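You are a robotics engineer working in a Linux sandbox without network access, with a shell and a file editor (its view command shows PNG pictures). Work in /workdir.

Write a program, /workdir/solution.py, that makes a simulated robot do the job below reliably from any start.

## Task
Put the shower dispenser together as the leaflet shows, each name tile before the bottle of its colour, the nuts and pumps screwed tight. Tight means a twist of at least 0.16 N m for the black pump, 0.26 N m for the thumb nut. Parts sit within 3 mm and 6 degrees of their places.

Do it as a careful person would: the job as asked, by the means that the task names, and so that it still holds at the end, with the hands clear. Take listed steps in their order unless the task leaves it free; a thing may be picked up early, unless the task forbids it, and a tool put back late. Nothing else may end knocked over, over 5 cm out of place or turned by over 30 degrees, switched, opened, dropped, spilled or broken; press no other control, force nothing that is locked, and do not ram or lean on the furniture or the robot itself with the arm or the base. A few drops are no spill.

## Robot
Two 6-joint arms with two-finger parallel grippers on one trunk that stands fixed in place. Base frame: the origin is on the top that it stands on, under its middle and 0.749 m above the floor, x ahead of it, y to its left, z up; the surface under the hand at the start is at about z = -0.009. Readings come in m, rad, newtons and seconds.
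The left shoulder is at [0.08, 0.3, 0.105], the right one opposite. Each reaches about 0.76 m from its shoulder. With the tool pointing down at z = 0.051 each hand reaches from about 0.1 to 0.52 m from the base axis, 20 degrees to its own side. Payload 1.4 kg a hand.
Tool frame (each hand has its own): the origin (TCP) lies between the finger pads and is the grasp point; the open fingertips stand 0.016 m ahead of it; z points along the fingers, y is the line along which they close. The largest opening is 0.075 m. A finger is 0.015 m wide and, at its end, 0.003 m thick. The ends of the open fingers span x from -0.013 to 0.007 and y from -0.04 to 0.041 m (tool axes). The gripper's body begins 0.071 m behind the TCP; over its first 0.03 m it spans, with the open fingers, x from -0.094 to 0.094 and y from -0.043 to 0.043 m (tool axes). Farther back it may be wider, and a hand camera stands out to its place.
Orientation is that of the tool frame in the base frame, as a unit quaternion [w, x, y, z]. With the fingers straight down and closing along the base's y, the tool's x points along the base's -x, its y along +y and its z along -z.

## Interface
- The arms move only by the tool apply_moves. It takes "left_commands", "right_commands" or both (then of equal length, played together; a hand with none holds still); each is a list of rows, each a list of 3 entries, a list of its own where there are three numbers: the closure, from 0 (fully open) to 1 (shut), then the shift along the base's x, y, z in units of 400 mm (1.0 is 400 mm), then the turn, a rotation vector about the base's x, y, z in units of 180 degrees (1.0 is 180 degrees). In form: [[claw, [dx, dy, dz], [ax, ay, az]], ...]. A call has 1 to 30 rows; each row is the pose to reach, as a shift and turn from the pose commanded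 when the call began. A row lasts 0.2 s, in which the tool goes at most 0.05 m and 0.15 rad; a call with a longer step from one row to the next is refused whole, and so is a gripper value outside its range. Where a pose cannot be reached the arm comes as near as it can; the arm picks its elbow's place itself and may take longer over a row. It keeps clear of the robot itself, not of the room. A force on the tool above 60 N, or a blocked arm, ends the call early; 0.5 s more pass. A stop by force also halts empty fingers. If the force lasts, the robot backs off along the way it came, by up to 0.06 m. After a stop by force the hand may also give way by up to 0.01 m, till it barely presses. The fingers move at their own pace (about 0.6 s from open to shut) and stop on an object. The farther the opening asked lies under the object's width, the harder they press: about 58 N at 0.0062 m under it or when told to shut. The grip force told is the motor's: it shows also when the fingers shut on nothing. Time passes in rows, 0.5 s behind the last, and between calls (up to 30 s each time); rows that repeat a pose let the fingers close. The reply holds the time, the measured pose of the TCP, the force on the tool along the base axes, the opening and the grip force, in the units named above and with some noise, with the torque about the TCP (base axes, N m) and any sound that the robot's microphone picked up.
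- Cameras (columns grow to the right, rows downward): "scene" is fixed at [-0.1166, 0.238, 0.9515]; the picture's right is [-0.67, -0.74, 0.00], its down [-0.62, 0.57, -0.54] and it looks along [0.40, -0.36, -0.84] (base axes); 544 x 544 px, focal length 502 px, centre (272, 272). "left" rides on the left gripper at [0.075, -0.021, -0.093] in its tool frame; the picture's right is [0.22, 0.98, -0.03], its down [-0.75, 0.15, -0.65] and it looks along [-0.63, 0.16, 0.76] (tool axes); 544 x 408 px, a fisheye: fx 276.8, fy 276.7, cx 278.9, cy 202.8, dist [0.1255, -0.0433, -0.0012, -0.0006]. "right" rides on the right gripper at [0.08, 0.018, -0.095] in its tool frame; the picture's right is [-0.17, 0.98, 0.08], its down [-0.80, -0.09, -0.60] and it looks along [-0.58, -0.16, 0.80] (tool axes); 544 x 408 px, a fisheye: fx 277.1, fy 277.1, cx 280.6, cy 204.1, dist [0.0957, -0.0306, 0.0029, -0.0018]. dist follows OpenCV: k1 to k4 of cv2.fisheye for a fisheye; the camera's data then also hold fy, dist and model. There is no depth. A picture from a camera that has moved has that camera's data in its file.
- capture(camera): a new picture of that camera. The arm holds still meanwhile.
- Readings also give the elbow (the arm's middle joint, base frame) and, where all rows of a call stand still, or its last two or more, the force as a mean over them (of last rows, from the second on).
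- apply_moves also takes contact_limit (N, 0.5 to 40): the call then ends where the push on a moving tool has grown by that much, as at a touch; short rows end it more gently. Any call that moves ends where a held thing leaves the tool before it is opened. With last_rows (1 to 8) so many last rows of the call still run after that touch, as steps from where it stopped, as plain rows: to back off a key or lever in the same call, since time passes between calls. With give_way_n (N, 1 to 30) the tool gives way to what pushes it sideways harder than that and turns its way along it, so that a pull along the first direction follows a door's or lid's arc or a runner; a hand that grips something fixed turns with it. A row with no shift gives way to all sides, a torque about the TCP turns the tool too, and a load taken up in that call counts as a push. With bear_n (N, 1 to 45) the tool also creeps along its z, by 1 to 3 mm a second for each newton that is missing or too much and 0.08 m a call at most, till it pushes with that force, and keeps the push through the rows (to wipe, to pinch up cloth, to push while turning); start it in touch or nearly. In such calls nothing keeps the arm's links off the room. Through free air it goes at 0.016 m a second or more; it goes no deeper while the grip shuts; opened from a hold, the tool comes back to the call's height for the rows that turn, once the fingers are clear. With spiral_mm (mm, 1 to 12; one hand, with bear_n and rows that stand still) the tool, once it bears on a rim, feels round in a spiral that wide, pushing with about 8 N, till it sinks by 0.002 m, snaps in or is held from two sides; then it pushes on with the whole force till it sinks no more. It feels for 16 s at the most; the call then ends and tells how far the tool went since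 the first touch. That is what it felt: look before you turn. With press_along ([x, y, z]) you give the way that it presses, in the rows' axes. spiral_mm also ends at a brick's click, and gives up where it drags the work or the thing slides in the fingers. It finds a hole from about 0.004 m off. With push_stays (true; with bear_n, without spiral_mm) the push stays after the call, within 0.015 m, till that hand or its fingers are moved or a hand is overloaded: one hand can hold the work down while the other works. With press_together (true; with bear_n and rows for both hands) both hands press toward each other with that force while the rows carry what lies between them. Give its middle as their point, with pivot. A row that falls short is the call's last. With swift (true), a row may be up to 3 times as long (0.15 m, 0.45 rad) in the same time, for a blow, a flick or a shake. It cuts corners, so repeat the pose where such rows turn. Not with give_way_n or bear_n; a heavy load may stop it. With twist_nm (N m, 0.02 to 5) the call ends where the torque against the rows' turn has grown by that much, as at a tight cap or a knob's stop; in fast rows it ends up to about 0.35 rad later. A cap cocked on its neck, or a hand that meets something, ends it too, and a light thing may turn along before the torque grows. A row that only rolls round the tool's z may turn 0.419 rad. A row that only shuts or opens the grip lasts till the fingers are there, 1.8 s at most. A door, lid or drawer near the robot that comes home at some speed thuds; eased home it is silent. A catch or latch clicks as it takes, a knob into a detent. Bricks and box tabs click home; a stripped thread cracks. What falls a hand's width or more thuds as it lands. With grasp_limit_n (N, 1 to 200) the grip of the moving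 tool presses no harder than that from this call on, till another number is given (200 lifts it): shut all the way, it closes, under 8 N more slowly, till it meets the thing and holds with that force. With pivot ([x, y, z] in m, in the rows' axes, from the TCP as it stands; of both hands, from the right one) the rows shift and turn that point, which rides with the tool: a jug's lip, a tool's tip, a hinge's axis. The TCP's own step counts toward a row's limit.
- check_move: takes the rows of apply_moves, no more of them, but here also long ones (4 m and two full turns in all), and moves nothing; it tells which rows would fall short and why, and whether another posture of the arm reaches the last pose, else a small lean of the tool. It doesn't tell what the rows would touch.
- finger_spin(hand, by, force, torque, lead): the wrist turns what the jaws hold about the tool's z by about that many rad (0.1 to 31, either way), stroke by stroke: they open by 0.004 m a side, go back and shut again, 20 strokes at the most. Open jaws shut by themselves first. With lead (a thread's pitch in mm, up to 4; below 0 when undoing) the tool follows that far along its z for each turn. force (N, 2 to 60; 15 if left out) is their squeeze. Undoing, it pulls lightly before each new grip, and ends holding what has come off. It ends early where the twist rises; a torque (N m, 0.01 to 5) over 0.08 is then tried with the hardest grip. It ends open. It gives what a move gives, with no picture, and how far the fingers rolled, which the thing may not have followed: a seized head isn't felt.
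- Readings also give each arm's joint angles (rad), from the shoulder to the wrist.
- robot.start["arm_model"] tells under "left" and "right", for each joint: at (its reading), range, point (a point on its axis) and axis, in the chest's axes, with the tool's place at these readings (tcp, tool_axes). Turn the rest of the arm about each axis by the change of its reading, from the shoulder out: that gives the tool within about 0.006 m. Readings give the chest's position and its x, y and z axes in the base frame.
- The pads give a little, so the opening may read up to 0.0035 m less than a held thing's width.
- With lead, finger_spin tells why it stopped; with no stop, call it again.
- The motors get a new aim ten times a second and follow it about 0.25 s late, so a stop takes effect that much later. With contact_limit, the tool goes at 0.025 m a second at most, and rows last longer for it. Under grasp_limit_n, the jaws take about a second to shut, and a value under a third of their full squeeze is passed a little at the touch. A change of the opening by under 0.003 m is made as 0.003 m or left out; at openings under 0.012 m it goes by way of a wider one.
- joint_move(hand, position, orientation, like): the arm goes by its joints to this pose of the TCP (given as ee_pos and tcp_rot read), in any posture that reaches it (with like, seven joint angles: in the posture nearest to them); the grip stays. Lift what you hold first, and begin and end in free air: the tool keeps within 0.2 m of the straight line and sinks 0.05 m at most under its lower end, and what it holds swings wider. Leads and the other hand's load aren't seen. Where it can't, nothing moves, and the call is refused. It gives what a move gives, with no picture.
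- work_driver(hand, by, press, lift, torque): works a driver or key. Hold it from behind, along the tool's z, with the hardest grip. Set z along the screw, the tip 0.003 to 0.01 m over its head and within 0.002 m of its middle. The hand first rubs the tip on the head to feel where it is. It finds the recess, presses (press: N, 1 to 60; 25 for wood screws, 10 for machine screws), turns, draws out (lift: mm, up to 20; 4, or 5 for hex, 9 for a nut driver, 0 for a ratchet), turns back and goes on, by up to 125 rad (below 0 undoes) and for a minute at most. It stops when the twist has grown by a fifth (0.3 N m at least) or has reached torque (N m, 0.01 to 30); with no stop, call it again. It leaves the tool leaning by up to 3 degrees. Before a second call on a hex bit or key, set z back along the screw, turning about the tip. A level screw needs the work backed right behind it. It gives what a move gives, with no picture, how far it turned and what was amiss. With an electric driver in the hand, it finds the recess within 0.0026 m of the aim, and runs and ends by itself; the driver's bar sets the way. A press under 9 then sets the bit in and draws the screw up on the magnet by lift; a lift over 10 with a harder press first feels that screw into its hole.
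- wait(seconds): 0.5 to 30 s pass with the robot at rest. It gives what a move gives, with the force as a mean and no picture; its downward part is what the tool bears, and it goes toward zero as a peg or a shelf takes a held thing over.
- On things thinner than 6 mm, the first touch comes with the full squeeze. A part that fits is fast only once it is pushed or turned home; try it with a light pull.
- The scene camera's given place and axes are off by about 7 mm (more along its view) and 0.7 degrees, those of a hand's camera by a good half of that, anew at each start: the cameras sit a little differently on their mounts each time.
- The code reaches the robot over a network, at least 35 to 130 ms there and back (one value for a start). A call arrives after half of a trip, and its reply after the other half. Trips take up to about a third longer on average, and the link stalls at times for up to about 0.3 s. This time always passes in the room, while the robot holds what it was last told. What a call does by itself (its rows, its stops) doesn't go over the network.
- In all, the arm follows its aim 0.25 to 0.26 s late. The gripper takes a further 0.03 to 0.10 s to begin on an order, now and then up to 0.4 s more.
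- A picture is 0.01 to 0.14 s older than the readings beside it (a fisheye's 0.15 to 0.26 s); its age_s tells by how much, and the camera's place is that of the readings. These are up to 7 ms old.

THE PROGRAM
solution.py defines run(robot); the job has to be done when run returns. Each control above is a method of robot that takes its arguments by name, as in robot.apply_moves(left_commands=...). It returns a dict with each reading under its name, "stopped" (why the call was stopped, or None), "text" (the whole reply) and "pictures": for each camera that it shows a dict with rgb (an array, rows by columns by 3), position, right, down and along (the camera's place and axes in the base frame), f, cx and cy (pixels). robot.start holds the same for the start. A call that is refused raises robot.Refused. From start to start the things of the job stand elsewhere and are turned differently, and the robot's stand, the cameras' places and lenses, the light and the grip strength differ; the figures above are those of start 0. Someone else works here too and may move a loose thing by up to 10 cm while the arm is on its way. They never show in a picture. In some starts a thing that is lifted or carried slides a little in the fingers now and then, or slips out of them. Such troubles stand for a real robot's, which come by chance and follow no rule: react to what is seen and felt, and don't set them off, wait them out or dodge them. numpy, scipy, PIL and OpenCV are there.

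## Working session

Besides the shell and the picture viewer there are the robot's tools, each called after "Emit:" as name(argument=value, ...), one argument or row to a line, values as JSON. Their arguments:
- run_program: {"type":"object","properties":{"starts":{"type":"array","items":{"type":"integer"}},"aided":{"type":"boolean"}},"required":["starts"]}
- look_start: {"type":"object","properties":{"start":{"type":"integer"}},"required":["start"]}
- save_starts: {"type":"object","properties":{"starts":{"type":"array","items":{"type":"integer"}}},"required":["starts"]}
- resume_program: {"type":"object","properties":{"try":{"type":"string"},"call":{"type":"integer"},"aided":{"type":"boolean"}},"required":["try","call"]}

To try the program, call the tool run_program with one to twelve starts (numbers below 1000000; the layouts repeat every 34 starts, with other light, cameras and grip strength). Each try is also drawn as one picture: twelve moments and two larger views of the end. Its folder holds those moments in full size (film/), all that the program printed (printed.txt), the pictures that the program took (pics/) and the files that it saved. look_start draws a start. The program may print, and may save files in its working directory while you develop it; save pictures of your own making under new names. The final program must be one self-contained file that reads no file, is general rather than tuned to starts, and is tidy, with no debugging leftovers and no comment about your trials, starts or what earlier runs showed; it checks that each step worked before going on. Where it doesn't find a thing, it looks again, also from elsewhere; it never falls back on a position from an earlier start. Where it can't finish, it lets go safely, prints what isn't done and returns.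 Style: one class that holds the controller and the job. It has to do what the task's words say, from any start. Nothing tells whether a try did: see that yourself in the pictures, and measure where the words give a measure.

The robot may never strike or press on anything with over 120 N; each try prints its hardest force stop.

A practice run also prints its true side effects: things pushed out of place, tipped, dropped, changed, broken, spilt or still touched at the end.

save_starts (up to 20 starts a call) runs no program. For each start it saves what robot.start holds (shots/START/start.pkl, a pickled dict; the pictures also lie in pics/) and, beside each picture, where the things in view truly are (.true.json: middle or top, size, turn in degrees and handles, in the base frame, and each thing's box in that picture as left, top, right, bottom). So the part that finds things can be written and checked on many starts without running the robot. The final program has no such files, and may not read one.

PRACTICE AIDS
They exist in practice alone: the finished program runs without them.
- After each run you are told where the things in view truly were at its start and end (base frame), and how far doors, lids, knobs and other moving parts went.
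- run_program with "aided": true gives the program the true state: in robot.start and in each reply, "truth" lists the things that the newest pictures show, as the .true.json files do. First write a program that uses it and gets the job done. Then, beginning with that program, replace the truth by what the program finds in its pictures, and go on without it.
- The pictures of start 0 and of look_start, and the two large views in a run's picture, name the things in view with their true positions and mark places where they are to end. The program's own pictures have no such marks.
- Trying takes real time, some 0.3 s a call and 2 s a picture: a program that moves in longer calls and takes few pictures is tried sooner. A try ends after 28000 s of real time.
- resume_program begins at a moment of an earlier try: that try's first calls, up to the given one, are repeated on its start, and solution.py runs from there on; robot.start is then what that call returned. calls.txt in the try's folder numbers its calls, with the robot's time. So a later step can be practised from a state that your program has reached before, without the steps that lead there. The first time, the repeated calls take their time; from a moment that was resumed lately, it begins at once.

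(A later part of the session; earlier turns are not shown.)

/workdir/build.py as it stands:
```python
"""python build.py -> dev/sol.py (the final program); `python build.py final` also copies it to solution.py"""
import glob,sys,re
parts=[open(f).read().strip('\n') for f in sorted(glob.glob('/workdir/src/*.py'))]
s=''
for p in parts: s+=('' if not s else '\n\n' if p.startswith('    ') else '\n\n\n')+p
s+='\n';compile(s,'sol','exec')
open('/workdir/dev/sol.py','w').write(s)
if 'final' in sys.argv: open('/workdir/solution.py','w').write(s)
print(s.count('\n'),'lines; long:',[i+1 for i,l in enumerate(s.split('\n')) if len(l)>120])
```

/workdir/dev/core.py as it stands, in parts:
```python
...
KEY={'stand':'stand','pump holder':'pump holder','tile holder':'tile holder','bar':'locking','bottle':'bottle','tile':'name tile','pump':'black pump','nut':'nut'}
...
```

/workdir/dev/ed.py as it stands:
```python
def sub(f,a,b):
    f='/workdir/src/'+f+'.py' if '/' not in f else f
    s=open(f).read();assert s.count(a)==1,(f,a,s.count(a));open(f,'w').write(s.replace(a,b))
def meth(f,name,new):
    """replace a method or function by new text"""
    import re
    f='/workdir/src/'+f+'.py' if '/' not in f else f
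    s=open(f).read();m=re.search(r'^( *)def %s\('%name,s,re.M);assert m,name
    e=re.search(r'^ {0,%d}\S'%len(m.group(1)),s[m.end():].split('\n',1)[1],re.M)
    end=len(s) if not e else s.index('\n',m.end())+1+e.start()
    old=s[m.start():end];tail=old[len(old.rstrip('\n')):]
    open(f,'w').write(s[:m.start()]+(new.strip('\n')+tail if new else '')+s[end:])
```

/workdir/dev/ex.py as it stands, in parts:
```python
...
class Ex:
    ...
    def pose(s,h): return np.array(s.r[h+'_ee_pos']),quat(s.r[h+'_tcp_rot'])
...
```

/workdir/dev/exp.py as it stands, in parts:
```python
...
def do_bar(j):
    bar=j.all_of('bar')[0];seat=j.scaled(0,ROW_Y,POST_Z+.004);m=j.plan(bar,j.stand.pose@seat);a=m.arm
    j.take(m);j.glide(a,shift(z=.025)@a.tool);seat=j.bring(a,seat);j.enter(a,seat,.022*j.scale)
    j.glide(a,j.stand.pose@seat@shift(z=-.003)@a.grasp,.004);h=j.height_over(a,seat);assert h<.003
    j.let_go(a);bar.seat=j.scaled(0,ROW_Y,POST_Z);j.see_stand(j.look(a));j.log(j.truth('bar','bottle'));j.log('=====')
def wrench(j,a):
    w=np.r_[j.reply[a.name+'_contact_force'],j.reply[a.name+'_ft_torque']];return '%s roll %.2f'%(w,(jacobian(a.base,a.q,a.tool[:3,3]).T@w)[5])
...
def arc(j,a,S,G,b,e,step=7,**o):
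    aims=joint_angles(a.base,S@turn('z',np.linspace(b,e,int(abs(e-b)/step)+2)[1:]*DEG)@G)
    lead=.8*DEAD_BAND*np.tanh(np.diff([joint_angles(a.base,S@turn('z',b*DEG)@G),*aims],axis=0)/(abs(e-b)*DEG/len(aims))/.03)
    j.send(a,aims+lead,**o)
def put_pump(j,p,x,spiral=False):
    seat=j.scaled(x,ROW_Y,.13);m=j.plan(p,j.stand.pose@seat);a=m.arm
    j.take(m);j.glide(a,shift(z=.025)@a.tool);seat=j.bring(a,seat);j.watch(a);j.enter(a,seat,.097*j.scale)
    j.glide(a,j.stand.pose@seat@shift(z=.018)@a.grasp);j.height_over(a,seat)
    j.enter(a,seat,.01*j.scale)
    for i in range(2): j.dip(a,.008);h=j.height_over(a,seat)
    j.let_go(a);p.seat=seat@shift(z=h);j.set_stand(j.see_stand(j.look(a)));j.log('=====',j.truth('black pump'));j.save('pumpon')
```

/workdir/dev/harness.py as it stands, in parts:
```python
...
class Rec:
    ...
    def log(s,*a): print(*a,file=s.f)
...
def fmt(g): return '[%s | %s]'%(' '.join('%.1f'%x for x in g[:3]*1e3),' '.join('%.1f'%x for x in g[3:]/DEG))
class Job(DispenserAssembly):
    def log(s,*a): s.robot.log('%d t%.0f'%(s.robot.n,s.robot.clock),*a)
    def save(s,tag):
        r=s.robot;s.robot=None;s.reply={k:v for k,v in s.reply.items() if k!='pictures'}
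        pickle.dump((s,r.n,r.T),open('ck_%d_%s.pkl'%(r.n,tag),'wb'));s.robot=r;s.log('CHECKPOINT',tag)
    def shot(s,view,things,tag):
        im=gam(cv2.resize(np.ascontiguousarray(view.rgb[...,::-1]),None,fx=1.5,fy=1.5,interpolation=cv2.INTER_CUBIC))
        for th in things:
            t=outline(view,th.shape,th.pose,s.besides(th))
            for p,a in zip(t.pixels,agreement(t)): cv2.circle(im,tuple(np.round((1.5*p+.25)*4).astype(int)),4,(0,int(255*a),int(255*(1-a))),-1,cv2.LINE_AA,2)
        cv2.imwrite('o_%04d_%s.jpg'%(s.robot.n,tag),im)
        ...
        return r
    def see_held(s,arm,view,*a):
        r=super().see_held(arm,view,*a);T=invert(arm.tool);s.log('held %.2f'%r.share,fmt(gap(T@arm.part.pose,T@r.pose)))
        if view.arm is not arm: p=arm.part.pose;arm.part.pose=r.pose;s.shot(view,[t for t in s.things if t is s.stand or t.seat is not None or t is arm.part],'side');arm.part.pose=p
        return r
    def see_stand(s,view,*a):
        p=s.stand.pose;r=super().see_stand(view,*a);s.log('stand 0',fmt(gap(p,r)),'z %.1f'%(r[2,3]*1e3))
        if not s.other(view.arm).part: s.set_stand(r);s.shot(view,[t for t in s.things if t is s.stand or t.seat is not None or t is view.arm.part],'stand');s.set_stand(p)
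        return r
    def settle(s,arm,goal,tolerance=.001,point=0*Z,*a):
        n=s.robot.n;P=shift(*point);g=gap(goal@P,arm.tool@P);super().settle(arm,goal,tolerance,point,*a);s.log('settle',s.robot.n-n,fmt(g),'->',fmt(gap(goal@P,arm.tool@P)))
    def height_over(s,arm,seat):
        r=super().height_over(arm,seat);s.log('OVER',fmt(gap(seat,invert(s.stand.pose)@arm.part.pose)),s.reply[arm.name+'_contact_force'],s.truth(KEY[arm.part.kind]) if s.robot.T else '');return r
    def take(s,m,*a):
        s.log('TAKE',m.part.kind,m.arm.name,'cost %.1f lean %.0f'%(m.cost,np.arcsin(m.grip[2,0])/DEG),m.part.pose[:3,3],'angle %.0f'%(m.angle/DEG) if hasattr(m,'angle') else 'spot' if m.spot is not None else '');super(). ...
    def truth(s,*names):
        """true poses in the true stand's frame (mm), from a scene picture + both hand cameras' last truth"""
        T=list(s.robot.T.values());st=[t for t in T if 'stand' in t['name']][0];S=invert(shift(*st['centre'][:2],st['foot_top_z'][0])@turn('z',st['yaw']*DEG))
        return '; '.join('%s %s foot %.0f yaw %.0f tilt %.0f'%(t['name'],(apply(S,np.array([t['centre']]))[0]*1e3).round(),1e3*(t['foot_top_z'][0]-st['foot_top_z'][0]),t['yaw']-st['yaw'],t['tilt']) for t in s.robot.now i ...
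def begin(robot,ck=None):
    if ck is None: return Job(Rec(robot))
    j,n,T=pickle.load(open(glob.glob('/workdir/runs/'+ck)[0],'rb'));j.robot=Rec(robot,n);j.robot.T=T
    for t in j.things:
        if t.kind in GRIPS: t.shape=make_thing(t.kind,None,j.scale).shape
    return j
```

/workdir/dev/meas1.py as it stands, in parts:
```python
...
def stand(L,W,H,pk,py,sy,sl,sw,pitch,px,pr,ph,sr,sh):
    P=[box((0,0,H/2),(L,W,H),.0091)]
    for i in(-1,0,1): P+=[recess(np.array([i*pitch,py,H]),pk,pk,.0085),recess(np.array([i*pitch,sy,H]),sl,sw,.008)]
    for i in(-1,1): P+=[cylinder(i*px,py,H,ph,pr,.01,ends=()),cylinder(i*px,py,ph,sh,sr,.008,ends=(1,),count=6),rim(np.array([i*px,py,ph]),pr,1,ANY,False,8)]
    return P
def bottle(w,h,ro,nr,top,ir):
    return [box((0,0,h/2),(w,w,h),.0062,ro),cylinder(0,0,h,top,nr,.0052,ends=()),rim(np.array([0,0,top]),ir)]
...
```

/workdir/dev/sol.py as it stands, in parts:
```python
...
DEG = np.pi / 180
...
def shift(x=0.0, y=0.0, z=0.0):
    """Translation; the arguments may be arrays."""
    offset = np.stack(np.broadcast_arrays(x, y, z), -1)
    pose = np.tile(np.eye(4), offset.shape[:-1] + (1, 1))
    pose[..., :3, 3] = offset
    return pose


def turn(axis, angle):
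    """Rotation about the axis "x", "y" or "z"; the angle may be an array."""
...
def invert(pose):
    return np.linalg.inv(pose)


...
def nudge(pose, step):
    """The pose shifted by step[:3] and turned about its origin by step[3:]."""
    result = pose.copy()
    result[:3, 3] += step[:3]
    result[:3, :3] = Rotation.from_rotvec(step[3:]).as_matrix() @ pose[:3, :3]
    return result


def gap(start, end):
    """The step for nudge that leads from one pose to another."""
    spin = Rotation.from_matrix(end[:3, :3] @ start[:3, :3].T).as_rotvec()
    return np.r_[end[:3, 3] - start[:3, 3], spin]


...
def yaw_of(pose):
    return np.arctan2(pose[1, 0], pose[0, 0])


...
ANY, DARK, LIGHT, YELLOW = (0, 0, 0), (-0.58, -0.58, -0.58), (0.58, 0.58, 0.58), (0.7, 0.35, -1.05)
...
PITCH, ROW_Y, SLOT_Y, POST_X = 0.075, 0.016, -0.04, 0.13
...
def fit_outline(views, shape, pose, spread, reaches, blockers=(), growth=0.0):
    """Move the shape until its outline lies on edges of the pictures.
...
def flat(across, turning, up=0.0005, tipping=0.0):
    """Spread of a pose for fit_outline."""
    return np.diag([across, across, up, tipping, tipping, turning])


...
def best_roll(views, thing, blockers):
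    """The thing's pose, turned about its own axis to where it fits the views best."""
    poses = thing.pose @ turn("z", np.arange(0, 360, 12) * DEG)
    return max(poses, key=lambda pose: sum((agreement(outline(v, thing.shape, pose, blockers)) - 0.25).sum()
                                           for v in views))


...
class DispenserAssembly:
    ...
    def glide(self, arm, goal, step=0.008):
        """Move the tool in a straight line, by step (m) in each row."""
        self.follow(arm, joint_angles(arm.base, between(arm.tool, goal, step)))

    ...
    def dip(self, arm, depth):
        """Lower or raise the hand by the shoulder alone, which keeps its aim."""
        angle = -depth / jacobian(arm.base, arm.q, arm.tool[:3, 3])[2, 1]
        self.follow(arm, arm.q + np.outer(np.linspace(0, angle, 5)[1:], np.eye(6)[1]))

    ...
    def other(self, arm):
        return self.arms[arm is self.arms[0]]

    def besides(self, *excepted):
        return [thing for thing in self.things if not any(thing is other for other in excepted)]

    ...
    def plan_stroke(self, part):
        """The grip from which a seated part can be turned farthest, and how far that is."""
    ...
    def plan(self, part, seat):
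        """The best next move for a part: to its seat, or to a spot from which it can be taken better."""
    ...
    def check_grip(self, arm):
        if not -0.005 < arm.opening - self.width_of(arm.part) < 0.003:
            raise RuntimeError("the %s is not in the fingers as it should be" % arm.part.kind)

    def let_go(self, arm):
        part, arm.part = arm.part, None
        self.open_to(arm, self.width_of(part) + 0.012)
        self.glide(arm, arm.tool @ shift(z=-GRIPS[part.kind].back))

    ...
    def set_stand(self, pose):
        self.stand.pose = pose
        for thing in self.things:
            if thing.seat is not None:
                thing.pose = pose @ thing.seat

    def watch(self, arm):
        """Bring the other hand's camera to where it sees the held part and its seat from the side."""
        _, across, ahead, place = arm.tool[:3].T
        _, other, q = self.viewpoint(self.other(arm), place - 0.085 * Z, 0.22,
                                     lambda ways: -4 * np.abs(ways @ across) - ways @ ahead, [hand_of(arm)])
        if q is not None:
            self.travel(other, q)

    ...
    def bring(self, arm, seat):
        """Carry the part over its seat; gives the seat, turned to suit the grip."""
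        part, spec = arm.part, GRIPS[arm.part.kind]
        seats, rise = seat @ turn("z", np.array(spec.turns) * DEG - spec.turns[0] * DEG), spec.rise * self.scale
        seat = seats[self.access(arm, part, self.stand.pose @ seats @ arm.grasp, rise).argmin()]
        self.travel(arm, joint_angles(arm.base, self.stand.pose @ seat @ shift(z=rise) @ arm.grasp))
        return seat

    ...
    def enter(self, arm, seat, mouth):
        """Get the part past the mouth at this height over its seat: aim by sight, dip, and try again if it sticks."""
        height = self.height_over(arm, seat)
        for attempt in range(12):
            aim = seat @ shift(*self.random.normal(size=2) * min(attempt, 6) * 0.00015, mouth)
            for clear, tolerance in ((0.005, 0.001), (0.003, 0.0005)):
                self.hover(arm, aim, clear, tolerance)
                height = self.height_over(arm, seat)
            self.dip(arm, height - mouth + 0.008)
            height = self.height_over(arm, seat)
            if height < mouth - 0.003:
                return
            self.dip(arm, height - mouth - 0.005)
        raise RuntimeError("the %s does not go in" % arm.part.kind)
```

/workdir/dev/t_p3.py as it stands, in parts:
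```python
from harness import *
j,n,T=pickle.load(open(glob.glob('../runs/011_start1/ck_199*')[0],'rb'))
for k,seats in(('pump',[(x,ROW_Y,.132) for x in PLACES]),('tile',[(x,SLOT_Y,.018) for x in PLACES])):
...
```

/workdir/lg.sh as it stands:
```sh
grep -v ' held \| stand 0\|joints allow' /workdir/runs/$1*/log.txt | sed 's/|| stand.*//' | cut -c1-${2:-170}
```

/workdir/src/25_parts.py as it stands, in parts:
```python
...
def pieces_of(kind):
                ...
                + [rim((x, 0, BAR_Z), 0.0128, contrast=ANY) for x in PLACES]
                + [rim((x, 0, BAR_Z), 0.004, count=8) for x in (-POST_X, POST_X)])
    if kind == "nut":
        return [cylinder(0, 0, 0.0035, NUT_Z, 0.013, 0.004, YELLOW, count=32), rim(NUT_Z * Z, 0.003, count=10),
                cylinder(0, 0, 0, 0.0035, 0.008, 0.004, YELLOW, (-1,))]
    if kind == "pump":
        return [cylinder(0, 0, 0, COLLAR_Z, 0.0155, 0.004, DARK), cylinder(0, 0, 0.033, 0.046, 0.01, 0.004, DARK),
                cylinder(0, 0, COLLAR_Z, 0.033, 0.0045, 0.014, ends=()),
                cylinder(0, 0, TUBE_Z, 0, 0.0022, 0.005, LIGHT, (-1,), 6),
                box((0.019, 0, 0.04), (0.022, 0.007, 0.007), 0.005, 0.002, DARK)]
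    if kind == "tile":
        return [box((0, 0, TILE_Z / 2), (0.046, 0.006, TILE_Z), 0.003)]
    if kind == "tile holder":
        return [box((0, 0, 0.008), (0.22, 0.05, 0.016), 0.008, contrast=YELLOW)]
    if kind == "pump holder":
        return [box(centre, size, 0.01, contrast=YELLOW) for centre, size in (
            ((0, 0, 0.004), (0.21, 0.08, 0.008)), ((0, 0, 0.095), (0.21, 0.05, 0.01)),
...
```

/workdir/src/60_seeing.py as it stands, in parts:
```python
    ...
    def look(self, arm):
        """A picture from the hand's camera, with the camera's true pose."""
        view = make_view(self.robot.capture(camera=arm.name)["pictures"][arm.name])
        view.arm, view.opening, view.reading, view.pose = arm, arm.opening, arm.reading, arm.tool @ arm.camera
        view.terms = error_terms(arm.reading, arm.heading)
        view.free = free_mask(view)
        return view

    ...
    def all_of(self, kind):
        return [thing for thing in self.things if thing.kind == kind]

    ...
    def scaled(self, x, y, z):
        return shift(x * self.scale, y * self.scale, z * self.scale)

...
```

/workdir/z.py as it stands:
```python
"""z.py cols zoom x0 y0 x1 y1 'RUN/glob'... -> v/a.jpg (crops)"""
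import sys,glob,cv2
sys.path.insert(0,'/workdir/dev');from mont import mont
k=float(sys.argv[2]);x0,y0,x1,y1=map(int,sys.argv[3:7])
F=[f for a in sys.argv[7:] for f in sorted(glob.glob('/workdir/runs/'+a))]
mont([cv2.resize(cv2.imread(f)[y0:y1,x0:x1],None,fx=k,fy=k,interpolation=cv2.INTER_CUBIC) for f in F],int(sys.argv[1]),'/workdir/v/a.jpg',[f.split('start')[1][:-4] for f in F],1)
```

View /workdir/v/a.jpg

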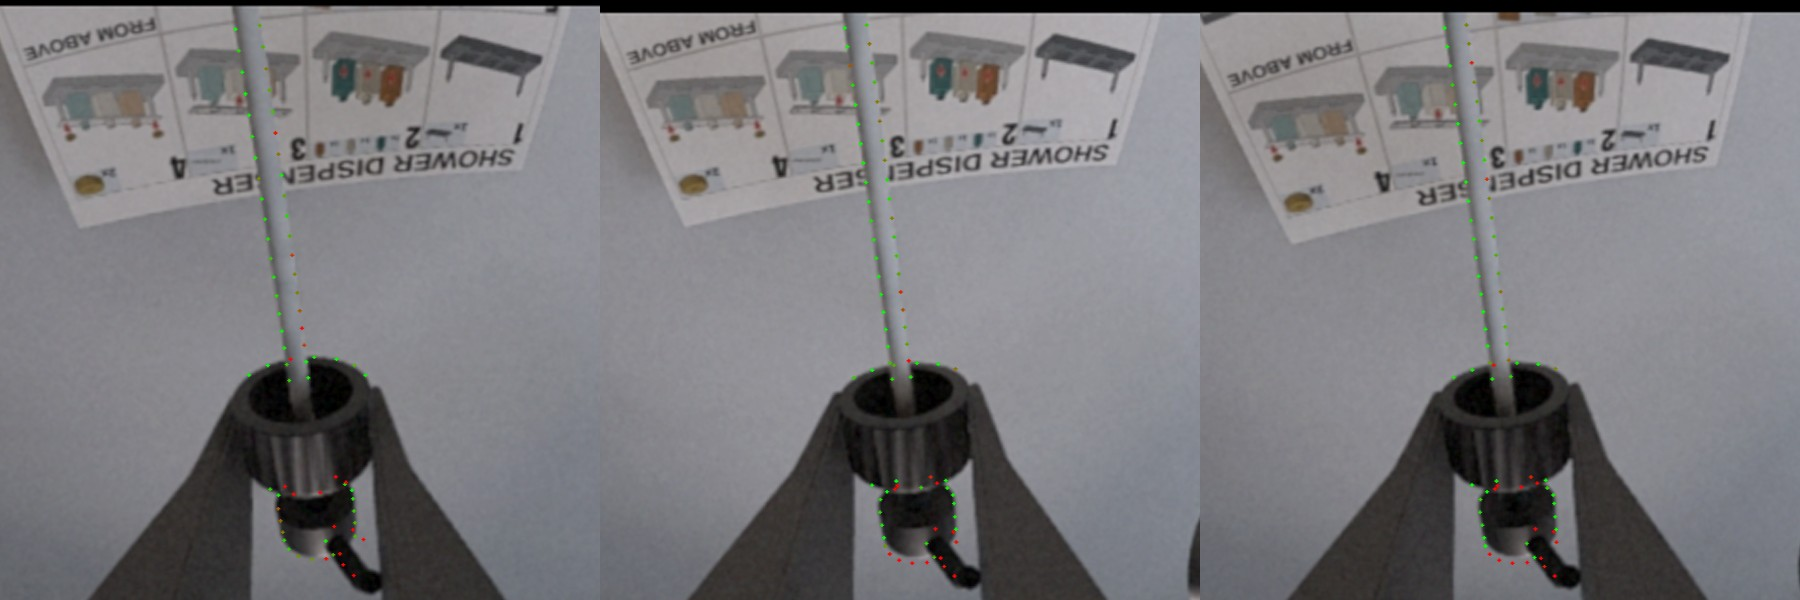

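```bash
cd /workdir/dev && python - <<'E'
from ed import *
sub('25_parts',"0.0022, 0.005, LIGHT, (-1,), 6)","0.0022, 0.005, ANY, (-1,), 6)")
meth('70_handling','see_held','''
    def see_held(self, arm, views, tries=1):
        """Correct the held part's pose in the fingers; with more tries it is found even if it has slid."""
        part, axes = arm.part, arm.tool[:3, :3]
        steps = np.kron(np.eye(2), axes)
        steps[:3, 3:] = np.cross(axes.T, part.pose[:3, 3] - arm.tool[:3, 3]).T
        slides = self.random.normal(size=(tries - 1, 6)) * [0.003, 0, 0.003, 0, 0.06, 0]
        spread = steps * [0.001, 0.0005, 0.001, 0.01, 0.02, 0.01]
        fits = [fit_outline(views, part.shape, nudge(part.pose, steps @ slide), spread, (0.004, 0.002, 0.001),
                            self.besides(part)) for slide in (np.zeros(6), *slides)]
        best = max(fits, key=lambda fit: fit.share + 0.02 * (fit is fits[0]))
        part.pose, arm.grasp = best.pose, invert(best.pose) @ arm.tool
        return best.share
''')
meth('70_handling','height_over','''
    def height_over(self, arm, seat, tries=1):
        """How high the held part is over its seat, after a look at both. A pump takes both cameras."""
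        part, mark, views = arm.part, None, [self.look(arm)]
        self.check_grip(arm)
        if part.kind == "pump":
            mark = min(self.all_of("bottle"), key=lambda bottle: abs(bottle.seat[0, 3] - seat[0, 3]))
            views.append(self.look(self.other(arm)))
        self.set_stand(self.see_stand(views[0], mark))
        for view in views[1:]:
            view.pose = self.stand.pose @ invert(self.see_stand(view, mark)) @ view.pose
        self.see_held(arm, views, tries)
        return (invert(self.stand.pose @ seat) @ part.pose)[2, 3]
''')
sub('70_handling','''        height = self.height_over(arm, seat)
        for attempt''','''        height = self.height_over(arm, seat, 12)
        for attempt''')
meth('/workdir/dev/harness.py','see_held','''
    def see_held(s,arm,views,*a):
        p=arm.part.pose;r=super().see_held(arm,views,*a);T=invert(arm.tool);s.log('held %.2f'%r,fmt(gap(T@p,T@arm.part.pose)))
        for v,tag in zip(views,('held','side')): s.shot(v,[t for t in s.things if t is s.stand or t.seat is not None or t is arm.part],tag)
        return r
''')
meth('/workdir/dev/harness.py','see_stand','''
    def see_stand(s,view,*a):
        p=s.stand.pose;r=super().see_stand(view,*a);s.log('stand 0',fmt(gap(p,r)),'z %.1f'%(r[2,3]*1e3))
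        if not any(a.part for a in s.arms): s.set_stand(r);s.shot(view,[t for t in s.things if t is s.stand or t.seat is not None],'stand');s.set_stand(p)
        return r
''')
meth('/workdir/dev/exp.py','put_pump','''
def put_pump(j,p,x):
    seat=j.scaled(x,ROW_Y,.14);m=j.plan(p,j.stand.pose@seat@shift(z=-.01));a=m.arm
    j.take(m);j.glide(a,shift(z=.025)@a.tool);seat=j.bring(a,seat@shift(z=-.01))@shift(z=.01);j.watch(a);j.enter(a,seat,.086*j.scale)
    j.glide(a,j.stand.pose@seat@shift(z=.055)@a.grasp);assert j.height_over(a,seat)<.061
    j.glide(a,j.stand.pose@seat@shift(z=.008)@a.grasp)
    j.enter(a,seat,0)
    for i in range(2): j.dip(a,.008);h=j.height_over(a,seat)
    j.let_go(a);p.seat=seat@shift(z=h);j.set_stand(j.see_stand(j.look(a)));j.log('=====',j.truth('black pump'));j.save('pumpon')
def stroke(j,p,force,parts=1,**o):
    m=j.plan_stroke(p);a=m.arm;j.take(m,force);S=j.stand.pose@p.seat;G=invert(S)@a.tool;A=m.angle/DEG
    try:
        for k in range(parts): arc(j,a,S,G,-A*k/parts,-A*(k+1)/parts,**o);j.log('  arc',wrench(j,a),fmt(gap(S,a.tool@invert(G))))
    except RuntimeError as e: j.log('STOP',e,wrench(j,a))
    p.seat=p.seat@turn('z',yaw_of(invert(S)@a.tool@invert(G)));j.let_go(a);v=j.look(a);j.set_stand(j.see_stand(v));P=p.pose
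    if p.kind=='pump': p.pose=best_roll([v],p,j.besides(p))
    f=fit_outline([v],p.shape,p.pose,flat(.0003,.1,.002),(.004,.002,.001),j.besides(p));g=gap(P,f.pose);p.seat=p.seat@shift(z=g[2])@turn('z',g[5]*(p.kind=='pump'));j.set_stand(j.stand.pose)
    j.log('STROKE %.2f'%f.share,fmt(g),'z %.1f'%(p.seat[2,3]*1e3),j.truth(KEY[p.kind]).replace('||',''))
''')
E
cd .. && python build.py && cat > solution.py <<'E'
import sys
sys.path.insert(0,'/workdir/dev')
from exp import *
def run(robot):
    j=begin(robot,'011_start1/ck_199*');np.set_printoptions(precision=2);do_bar(j)
    p=j.all_of('pump')[0];put_pump(j,p,PITCH)
    for i in range(8): stroke(j,p,15,3)
E
```

```text
1408 lines; long: []
```

Emit:
resume_program(
  try="011_start1",
  call=199,
  aided=true,
)

```text
start 1: the program crashed; ended at 413 s after 9 calls; force stops 0; side effects: dsp bar is still touched; picture: runs/024_start1/film.png
truly, at the start (base frame, m): orange bottle middle [0.548, 0.301, 0.058], turned 127.0 degrees; orange name tile middle [0.304, 0.329, 0.014], turned 58.0 degrees; cream bottle middle [0.407, -0.017, 0.058], turned 25.0 degrees; cream name tile middle [0.264, 0.264, 0.014], turned 58.0 degrees; teal bottle middle [0.153, 0.199, 0.058], turned 147.0 degrees; teal name tile middle [0.345, 0.393, 0.014], turned 58.0 degrees; locking bar middle [0.145, -0.005, 0.008], turned 84.0 degrees; black pump middle [0.293, -0.344, 0.013], turned -178.0 degrees; black pump middle [0.34, -0.464, 0.013], turned -91.0 degrees; black pump middle [0.187, -0.368, 0.018], turned -75.0 degrees; thumb nut middle [0.152, -0.327, -0.002], turned 18.0 degrees; thumb nut middle [0.539, -0.293, -0.002], turned -42.0 degrees; pump holder middle [0.295, -0.285, 0.041], turned -57.0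 degrees; tile holder middle [0.304, 0.329, -0.001], turned -122.0 degrees; dispenser stand middle [0.281, 0.005, 0.057], turned -96.0 degrees; leaflet middle [0.616, -0.016, 0.116], turned -91.0 degrees
truly, at the end (base frame, m): orange bottle middle [0.305, 0.079, 0.066], turned -6.0 degrees; orange name tile middle [0.304, 0.329, 0.014], turned 58.0 degrees; cream bottle middle [0.296, 0.003, 0.066], turned -6.0 degrees; cream name tile middle [0.264, 0.264, 0.014], turned 58.0 degrees; teal bottle middle [0.288, -0.072, 0.066], turned 174.0 degrees; teal name tile middle [0.345, 0.393, 0.014], turned 58.0 degrees; locking bar middle [0.295, 0.009, 0.145], turned 84.0 degrees; black pump middle [0.293, -0.344, 0.013], turned -178.0 degrees; black pump middle [0.34, -0.464, 0.013], turned -91.0 degrees; black pump middle [0.187, -0.368, 0.018], turned -75.0 degrees; thumb nut middle [0.152, -0.327, -0.002], turned 18.0 degrees; thumb nut middle [0.539, -0.293, -0.002], turned -42.0 degrees; dispenser stand middle [0.281, 0.005, 0.057], turned -96.0 degrees; bar rest middle [0.15, -0.004, -0.002], turned -90.0 degrees; pump holder middle [0.295, -0.285, 0.041], turned -57.0 degrees; leaflet middle [0.616, -0.016, 0.116], turned -91.0 degrees
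Traceback (most recent call last):
  File "solution.py", line 5, in run
    j=begin(robot,'011_start1/ck_199*');np.set_printoptions(precision=2);do_bar(j)
                                                                         ~~~~~~^^^
  File "/workdir/dev/exp.py", line 4, in do_bar
    j.take(m);j.glide(a,shift(z=.025)@a.tool);seat=j.bring(a,seat);j.enter(a,seat,.022*j.scale)
                                                                   ~~~~~~~^^^^^^^^^^^^^^^^^^^^^
  File "/workdir/dev/sol.py", line 1397, in enter
    height = self.height_over(arm, seat, 12)
TypeError: Job.height_over() takes 3 positional arguments but 4 were given
```

```bash
cd /workdir && ./lg.sh 024 | grep -v settle | grep -A90 'TAKE pump' | head -90
```

```text
(no output)
```

```bash
cd /workdir && sed -i 's/def height_over(s,arm,seat):/def height_over(s,arm,seat,*a):/; s/super().height_over(arm,seat)/super().height_over(arm,seat,*a)/' dev/harness.py
```

```text
(no output)
```

Emit:
resume_program(
  try="011_start1",
  call=199,
  aided=true,
)

```text
start 1: the program ran to its end; ended at 854 s after 395 calls; force stops 0; side effects: none; picture: runs/025_start1/film.png
truly, at the start (base frame, m): orange bottle middle [0.548, 0.301, 0.058], turned 127.0 degrees; orange name tile middle [0.304, 0.329, 0.014], turned 58.0 degrees; cream bottle middle [0.407, -0.017, 0.058], turned 25.0 degrees; cream name tile middle [0.264, 0.264, 0.014], turned 58.0 degrees; teal bottle middle [0.153, 0.199, 0.058], turned 147.0 degrees; teal name tile middle [0.345, 0.393, 0.014], turned 58.0 degrees; locking bar middle [0.145, -0.005, 0.008], turned 84.0 degrees; black pump middle [0.293, -0.344, 0.013], turned -178.0 degrees; black pump middle [0.34, -0.464, 0.013], turned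 -91.0 degrees; black pump middle [0.187, -0.368, 0.018], turned -75.0 degrees; thumb nut middle [0.152, -0.327, -0.002], turned 18.0 degrees; thumb nut middle [0.539, -0.293, -0.002], turned -42.0 degrees; pump holder middle [0.295, -0.285, 0.041], turned -57.0 degrees; tile holder middle [0.304, 0.329, -0.001], turned -122.0 degrees; dispenser stand middle [0.281, 0.005, 0.057], turned -96.0 degrees; leaflet middle [0.616, -0.016, 0.116], turned -91.0 degrees
truly, at the end (base frame, m): orange bottle middle [0.305, 0.079, 0.066], turned -6.0 degrees; orange name tile middle [0.304, 0.329, 0.014], turned 58.0 degrees; cream bottle middle [0.297, 0.003, 0.066], turned -6.0 degrees; cream name tile middle [0.264, 0.264, 0.014], turned 58.0 degrees; teal bottle middle [0.288, -0.072, 0.066], turned 172.0 degrees; teal name tile middle [0.345, 0.393, 0.014], turned 58.0 degrees; locking bar middle [0.297, 0.004, 0.109], turned 84.0 degrees; black pump middle [0.293, -0.344, 0.013], turned -178.0 degrees; black pump middle [0.29, -0.079, 0.098], turned 14.0 degrees; black pump middle [0.187, -0.368, 0.018], turned -75.0 degrees; thumb nut middle [0.152, -0.327, -0.002], turned 18.0 degrees; thumb nut middle [0.539, -0.293, -0.002], turned -42.0 degrees; dispenser stand middle [0.281, 0.006, 0.057], turned -96.0 degrees; bar rest middle [0.15, -0.004, -0.002], turned -90.0 degrees; pump holder middle [0.295, -0.285, 0.041], turned -57.0 degrees; tile holder middle [0.304, 0.329, -0.001], turned -122.0 degrees
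```

```bash
cd /workdir && ./lg.sh 025 | grep -v settle | grep -A90 'TAKE pump' | head -90
```

```text
224 t428 TAKE pump right cost 1.9 lean -84 [ 0.35 -0.47  0.02] 
228 t437 refit pump 0.68 [1.3 -0.4 -0.6 | -0.0 -0.0 0.0]
232 t442 width 30.8 of 31.3
237 t455 OVER [2.1 0.7 94.1 | -0.9 -0.5 0.6] [1.3, -0.7, 0.0] black pump [ 73.   9. 216.] foot 149 yaw -13 tilt 2 
242 t459 OVER [2.9 0.4 93.0 | -0.0 2.0 1.0] [-0.6, -0.2, 0.8] black pump [ 73.   9. 215.] foot 148 yaw -13 tilt 4 
250 t466 OVER [1.7 0.2 89.6 | -0.5 0.6 1.8] [-0.1, 0.2, -0.9] black pump [ 72.   9. 211.] foot 144 yaw -12 tilt 3 
253 t468 OVER [-3.6 1.6 77.4 | -1.5 -2.0 1.9] [0.2, -0.6, 0.3] black pump [ 68.   9. 200.] foot 133 yaw -12 tilt 1 
256 t470 OVER [1.0 0.5 52.2 | -0.3 -1.4 0.2] [0.2, 0.0, -0.3] black pump [ 72.   9. 174.] foot 107 yaw -13 tilt 1 
259 t473 OVER [0.7 -0.6 3.3 | -0.3 -0.8 0.1] [0.7, -1.9, -0.5] black pump [ 73.   8. 126.] foot 59 yaw -13 tilt 1 
263 t476 OVER [-0.4 0.3 5.0 | 0.2 0.3 -0.7] [0.0, -0.4, 0.8] black pump [ 72.   9. 128.] foot 61 yaw -14 tilt 3 
266 t477 OVER [-0.7 0.0 3.6 | 0.2 0.6 -0.6] [-1.0, 1.1, -0.3] black pump [ 72.   9. 126.] foot 59 yaw -14 tilt 2 
269 t480 OVER [-1.1 0.7 -0.0 | 0.4 -0.0 -1.2] [-0.9, -2.6, 2.0] black pump [ 69.  10. 123.] foot 56 yaw -15 tilt 2 
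274 t484 OVER [0.5 0.3 3.4 | -0.1 0.6 -1.1] [1.0, 1.5, -1.0] black pump [ 70.   9. 126.] foot 59 yaw -15 tilt 3 
276 t484 OVER [0.4 0.8 3.4 | 0.4 0.8 -1.0] [1.0, 1.5, -1.0] black pump [ 70.   9. 126.] foot 59 yaw -15 tilt 3 
279 t487 OVER [-0.4 1.7 0.0 | 0.6 0.1 -1.2] [-1.5, -1.4, 1.9] black pump [ 69.  11. 123.] foot 56 yaw -15 tilt 2 
284 t491 OVER [1.2 0.2 2.9 | 0.2 0.9 -0.5] [0.4, 1.3, -2.0] black pump [ 72.   9. 126.] foot 58 yaw -15 tilt 3 
291 t497 OVER [1.2 -0.1 2.7 | -0.0 0.7 -0.1] [-0.7, -0.3, -0.5] black pump [ 71.   8. 126.] foot 58 yaw -15 tilt 3 
294 t499 OVER [0.3 1.3 -0.0 | 0.6 0.5 -0.7] [-0.2, -3.3, 1.4] black pump [ 70.  11. 123.] foot 56 yaw -16 tilt 3 
299 t504 OVER [0.3 -0.1 2.3 | 0.2 0.8 0.3] [-1.1, 1.4, -0.7] black pump [ 71.   8. 125.] foot 58 yaw -15 tilt 3 
305 t508 OVER [0.4 -0.7 1.6 | -0.6 0.7 0.4] [0.4, 0.4, 0.5] black pump [ 71.   8. 124.] foot 57 yaw -15 tilt 3 
308 t511 OVER [-0.2 0.1 -0.1 | -0.4 0.4 -0.0] [-1.7, -2.2, 3.2] black pump [ 70.   9. 123.] foot 55 yaw -15 tilt 3 
311 t513 OVER [0.7 0.9 1.8 | 0.3 0.9 0.1] [0.4, 1.4, -1.0] black pump [ 70.   9. 124.] foot 57 yaw -15 tilt 3 
316 t517 OVER [0.2 -0.6 2.9 | -0.5 0.6 1.0] [-0.6, -0.9, -0.3] black pump [ 71.   8. 126.] foot 58 yaw -15 tilt 3 
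319 t519 OVER [-0.3 0.8 -0.1 | -0.1 -0.1 0.2] [0.2, -1.2, 2.3] black pump [ 69.  10. 123.] foot 56 yaw -16 tilt 2 
324 t523 OVER [0.5 0.9 3.0 | 0.4 0.1 0.8] [0.7, 2.6, -1.4] black pump [ 70.   9. 126.] foot 58 yaw -15 tilt 3 
342 t541 OVER [1.7 -0.4 3.7 | 0.1 0.3 1.3] [-1.0, 0.5, -0.9] black pump [ 71.   8. 126.] foot 59 yaw -15 tilt 3 
345 t543 OVER [0.2 0.8 0.1 | 0.5 -1.0 0.6] [-1.5, -0.9, 2.1] black pump [ 69.  10. 123.] foot 56 yaw -15 tilt 2 
351 t549 OVER [1.4 0.9 1.4 | 0.8 0.1 0.8] [0.3, -0.6, -0.4] black pump [ 70.  10. 123.] foot 56 yaw -14 tilt 3 
369 t566 OVER [1.0 0.6 2.6 | 2.0 0.7 0.9] [-0.1, -2.6, -0.3] black pump [ 71.  10. 125.] foot 57 yaw -14 tilt 4 
372 t569 OVER [1.0 2.5 0.8 | 2.7 0.7 0.5] [-1.2, -3.4, 3.0] black pump [ 71.  12. 123.] foot 55 yaw -15 tilt 4 
390 t587 OVER [2.0 0.9 4.8 | -1.1 1.5 -0.3] [0.4, 0.0, -1.0] black pump [ 71.  10. 128.] foot 60 yaw -16 tilt 4 
408 t604 OVER [0.8 1.3 2.7 | -1.0 0.8 -0.1] [-0.7, -0.2, 0.6] black pump [ 70.  10. 126.] foot 59 yaw -16 tilt 3 
411 t607 OVER [-0.5 2.7 -0.1 | -0.7 0.1 -1.3] [-1.0, -1.3, 3.4] black pump [ 71.  12. 123.] foot 55 yaw -18 tilt 3 
414 t609 OVER [1.4 3.6 4.3 | -0.5 1.5 -1.3] [-0.5, -0.6, -0.3] black pump [ 71.  12. 127.] foot 59 yaw -18 tilt 3 
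425 t619 OVER [-0.7 2.6 3.5 | -0.4 0.9 0.0] [-0.2, -1.3, -0.1] black pump [ 70.  11. 127.] foot 60 yaw -17 tilt 2 
428 t622 OVER [-2.7 3.2 -0.3 | -0.3 0.2 -0.6] [-0.9, -2.6, 3.0] black pump [ 69.  13. 122.] foot 56 yaw -17 tilt 1 
434 t627 OVER [-0.9 1.8 5.5 | -0.3 1.8 -0.2] [-0.4, 0.3, 0.0] black pump [ 71.  11. 128.] foot 60 yaw -16 tilt 3 
439 t631 OVER [-0.6 0.7 3.3 | -0.8 1.0 0.2] [1.0, -1.1, -1.3] black pump [ 72.  10. 126.] foot 59 yaw -16 tilt 2 
442 t633 OVER [-1.9 1.7 0.5 | -1.0 0.8 -1.0] [-1.8, -1.4, 2.1] black pump [ 70.  11. 123.] foot 56 yaw -17 tilt 2 
447 t637 OVER [0.9 1.6 3.9 | -1.1 1.1 -1.1] [0.8, -0.1, -0.4] black pump [ 73.  11. 127.] foot 59 yaw -17 tilt 2 
456 t645 OVER [0.8 -0.5 3.1 | 0.3 1.5 1.8] [1.1, -0.7, -1.5] black pump [ 73.   9. 125.] foot 58 yaw -14 tilt 2 
459 t648 OVER [0.1 -0.6 -7.7 | -0.5 -0.9 1.6] [-0.3, -1.0, -1.4] black pump [ 73.   9. 114.] foot 47 yaw -14 tilt 0 
462 t650 OVER [0.1 -0.2 -9.3 | -0.9 -0.9 0.5] [-1.9, -1.5, 2.2] black pump [ 73.  10. 112.] foot 46 yaw -14 tilt 0 
465 t652 OVER [0.4 0.7 -9.3 | -0.6 -0.8 -0.6] [-2.2, -3.1, 3.3] black pump [ 73.  11. 112.] foot 46 yaw -15 tilt 1 
468 t656 ===== black pump [ 74.   9. 112.] foot 46 yaw -15 tilt 0 
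468 t656 CHECKPOINT pumpon
468 t656 TAKE pump right cost 5.3 lean -48 [ 0.28 -0.07  0.13] angle 120
480 t680 width 31.3 of 31.3
481 t682   arc [3.7  0.8  1.6  0.03 0.07 0.1 ] roll -0.15 [-0.3 0.3 -0.5 | -0.0 -0.5 -37.9]
482 t684   arc [-0.8  -3.8  -2.2   0.06 -0.02  0.08] roll -0.15 [-0.0 0.9 -1.3 | -0.0 -0.8 -78.1]
483 t685   arc [ 0.8  -4.5  -2.4   0.09 -0.03  0.08] roll -0.17 [1.0 1.0 -0.8 | -0.4 -0.4 -118.3]
486 t689 STROKE 0.36 [-0.1 -0.3 -1.1 | -0.1 -0.0 137.1] z 131.1 black pump [ 71.  21. 111.] foot 45 yaw 225 tilt 0  stand [0.281, 0.006, 0.057] -96.0
486 t689 TAKE pump right cost 14.3 lean -48 [ 0.28 -0.07  0.13] angle 36
495 t703 width 30.8 of 31.3
496 t704   arc [-0.2  -4.4  -0.9   0.06  0.03  0.11] roll -0.22 [0.6 1.3 -0.6 | -0.6 0.1 -10.4]
497 t705   arc [-0.1  -4.9   0.2   0.09  0.01  0.11] roll -0.22 [0.4 1.6 0.1 | -0.4 -0.1 -22.4]
498 t706   arc [ 0.2  -4.6   0.3   0.08  0.03  0.05] roll -0.18 [0.5 1.5 -0.1 | -0.6 0.1 -34.5]
501 t710 STROKE 0.38 [-0.1 -0.4 -0.1 | 0.1 0.2 -169.4] z 131.0 black pump [ 75.  23. 111.] foot 45 yaw 190 tilt 0  stand [0.281, 0.006, 0.057] -96.0
501 t710 TAKE pump right cost 11.0 lean -72 [ 0.28 -0.07  0.13] angle 48
511 t726 width 30.8 of 31.3
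512 t727   arc [ 0.3  -5.1  -0.7   0.06 -0.02  0.12] roll -0.20 [0.6 1.3 0.0 | -0.1 -0.3 -15.1]
513 t729   arc [ 1.2  -3.8   0.5   0.03 -0.03  0.09] roll -0.18 [1.5 2.3 0.3 | -0.5 -0.5 -30.9]
514 t730   arc [ 2.7  -4.   -0.7   0.07 -0.03  0.12] roll -0.13 [1.6 2.2 0.0 | -0.8 -0.4 -46.9]
517 t733 STROKE 0.40 [0.1 0.5 0.3 | -0.0 -0.1 34.2] z 131.3 black pump [ 81.  22. 110.] foot 44 yaw 143 tilt 0  stand [0.281, 0.006, 0.057] -96.0
517 t733 TAKE pump right cost 5.6 lean -48 [ 0.28 -0.07  0.13] angle 132
529 t754 width 31.1 of 31.3
530 t756   arc [ 3.5   1.    1.7  -0.02  0.05  0.11] roll -0.17 [-1.4 0.1 0.2 | 0.1 -0.4 -42.1]
531 t758   arc [-1.3  -4.8  -1.9   0.05 -0.04  0.12] roll -0.22 [-0.6 1.9 -0.5 | -0.2 -0.7 -86.1]
532 t760   arc [ 0.3  -5.4  -1.4   0.11  0.06  0.07] roll -0.20 [0.3 1.3 -0.9 | -0.4 -0.1 -130.9]
535 t764 STROKE 0.39 [-0.1 -0.4 -2.2 | -0.0 -0.0 -4.4] z 129.1 black pump [ 79.   8. 109.] foot 43 yaw 11 tilt 0  stand [0.281, 0.006, 0.057] -96.0
535 t764 TAKE pump right cost 11.5 lean -48 [ 0.28 -0.07  0.13] angle 48
545 t780 width 31.1 of 31.3
546 t782   arc [-0.1  -4.4   0.1   0.07  0.02  0.11] roll -0.21 [0.7 1.6 0.4 | -0.2 -0.3 -14.5]
547 t783   arc [ 0.5  -5.    0.4   0.09 -0.04  0.05] roll -0.18 [1.2 2.1 0.3 | -0.2 -0.2 -30.6]
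548 t784   arc [ 0.9  -5.4  -0.2   0.09 -0.02  0.05] roll -0.17 [2.0 2.1 0.7 | -0.3 -0.2 -46.7]
551 t788 STROKE 0.36 [-0.1 -0.5 -0.4 | 0.2 0.2 -144.5] z 128.7 black pump [ 72.  10. 109.] foot 43 yaw -36 tilt 0  stand [0.281, 0.006, 0.057] -96.0
551 t788 TAKE pump right cost 8.7 lean -60 [ 0.28 -0.07  0.13] angle 72
559 t802 width 31.1 of 31.3
560 t803   arc [ 0.2  -4.8  -0.2  -0.01  0.    0.1 ] roll -0.25 [0.6 1.8 0.8 | -0.4 -0.9 -22.4]
561 t805   arc [ 1.2  -4.6   0.    0.03  0.    0.14] roll -0.25 [1.5 1.6 0.4 | -0.8 -0.8 -46.4]
562 t806   arc [ 2.3  -6.6   0.3   0.08  0.01  0.05] roll -0.20 [1.2 -1.1 0.7 | 0.1 -0.3 -71.5]
565 t809 STROKE 0.35 [0.1 0.0 -0.8 | -0.1 -0.1 72.2] z 127.9 black pump [ 70.  17. 108.] foot 42 yaw 252 tilt 0  stand [0.281, 0.006, 0.057] -96.0
565 t809 TAKE pump right cost 8.5 lean -60 [ 0.28 -0.07  0.13] angle 72
574 t825 width 30.8 of 31.3
575 t826   arc [-0.4  -4.4  -0.3   0.1  -0.02  0.1 ] roll -0.14 [0.0 1.2 -0.6 | -0.3 -0.4 -22.4]
576 t828   arc [ 1.5  -4.5   0.2   0.07  0.04  0.08] roll -0.18 [1.5 1.4 -0.0 | -0.3 -0.5 -46.6]
577 t829   arc [ 0.7  -5.    0.1   0.05  0.05  0.07] roll -0.21 [2.1 1.8 -0.0 | -0.5 -0.7 -70.7]
580 t832 STROKE 0.37 [-0.2 0.1 -0.8 | -0.1 -0.1 71.8] z 127.1 black pump [ 76.  23. 108.] foot 41 yaw 181 tilt 0  stand [0.281, 0.006, 0.057] -96.0
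580 t832 TAKE pump right cost 8.5 lean -60 [ 0.28 -0.07  0.13] angle 72
588 t846 width 31.3 of 31.3
```

```bash
cd /workdir && ./lg.sh 025 | tail -4; python z.py 2 1.6 200 60 640 460 '025_start1/o_0266*' '025_start1/o_0462*'
```

```text
589 t847   arc [-0.2  -3.7  -0.2   0.07 -0.05  0.12] roll -0.17 [1.0 2.8 0.8 | 0.0 -0.3 -22.8]
590 t849   arc [ 0.   -5.   -0.6   0.07  0.04  0.1 ] roll -0.20 [1.7 2.6 0.6 | -0.3 -0.4 -46.4]
591 t850   arc [ 1.6  -4.7   0.    0.04  0.    0.12] roll -0.20 [1.1 1.1 0.4 | 0.1 -0.4 -71.6]
594 t854 STROKE 0.38 [-0.2 -0.0 -0.8 | 0.0 0.0 4.2] z 126.3 black pump [ 84.  18. 107.] foot 41 yaw 110 tilt 0  stand [0.281, 0.006, 0.057] -96.0
```

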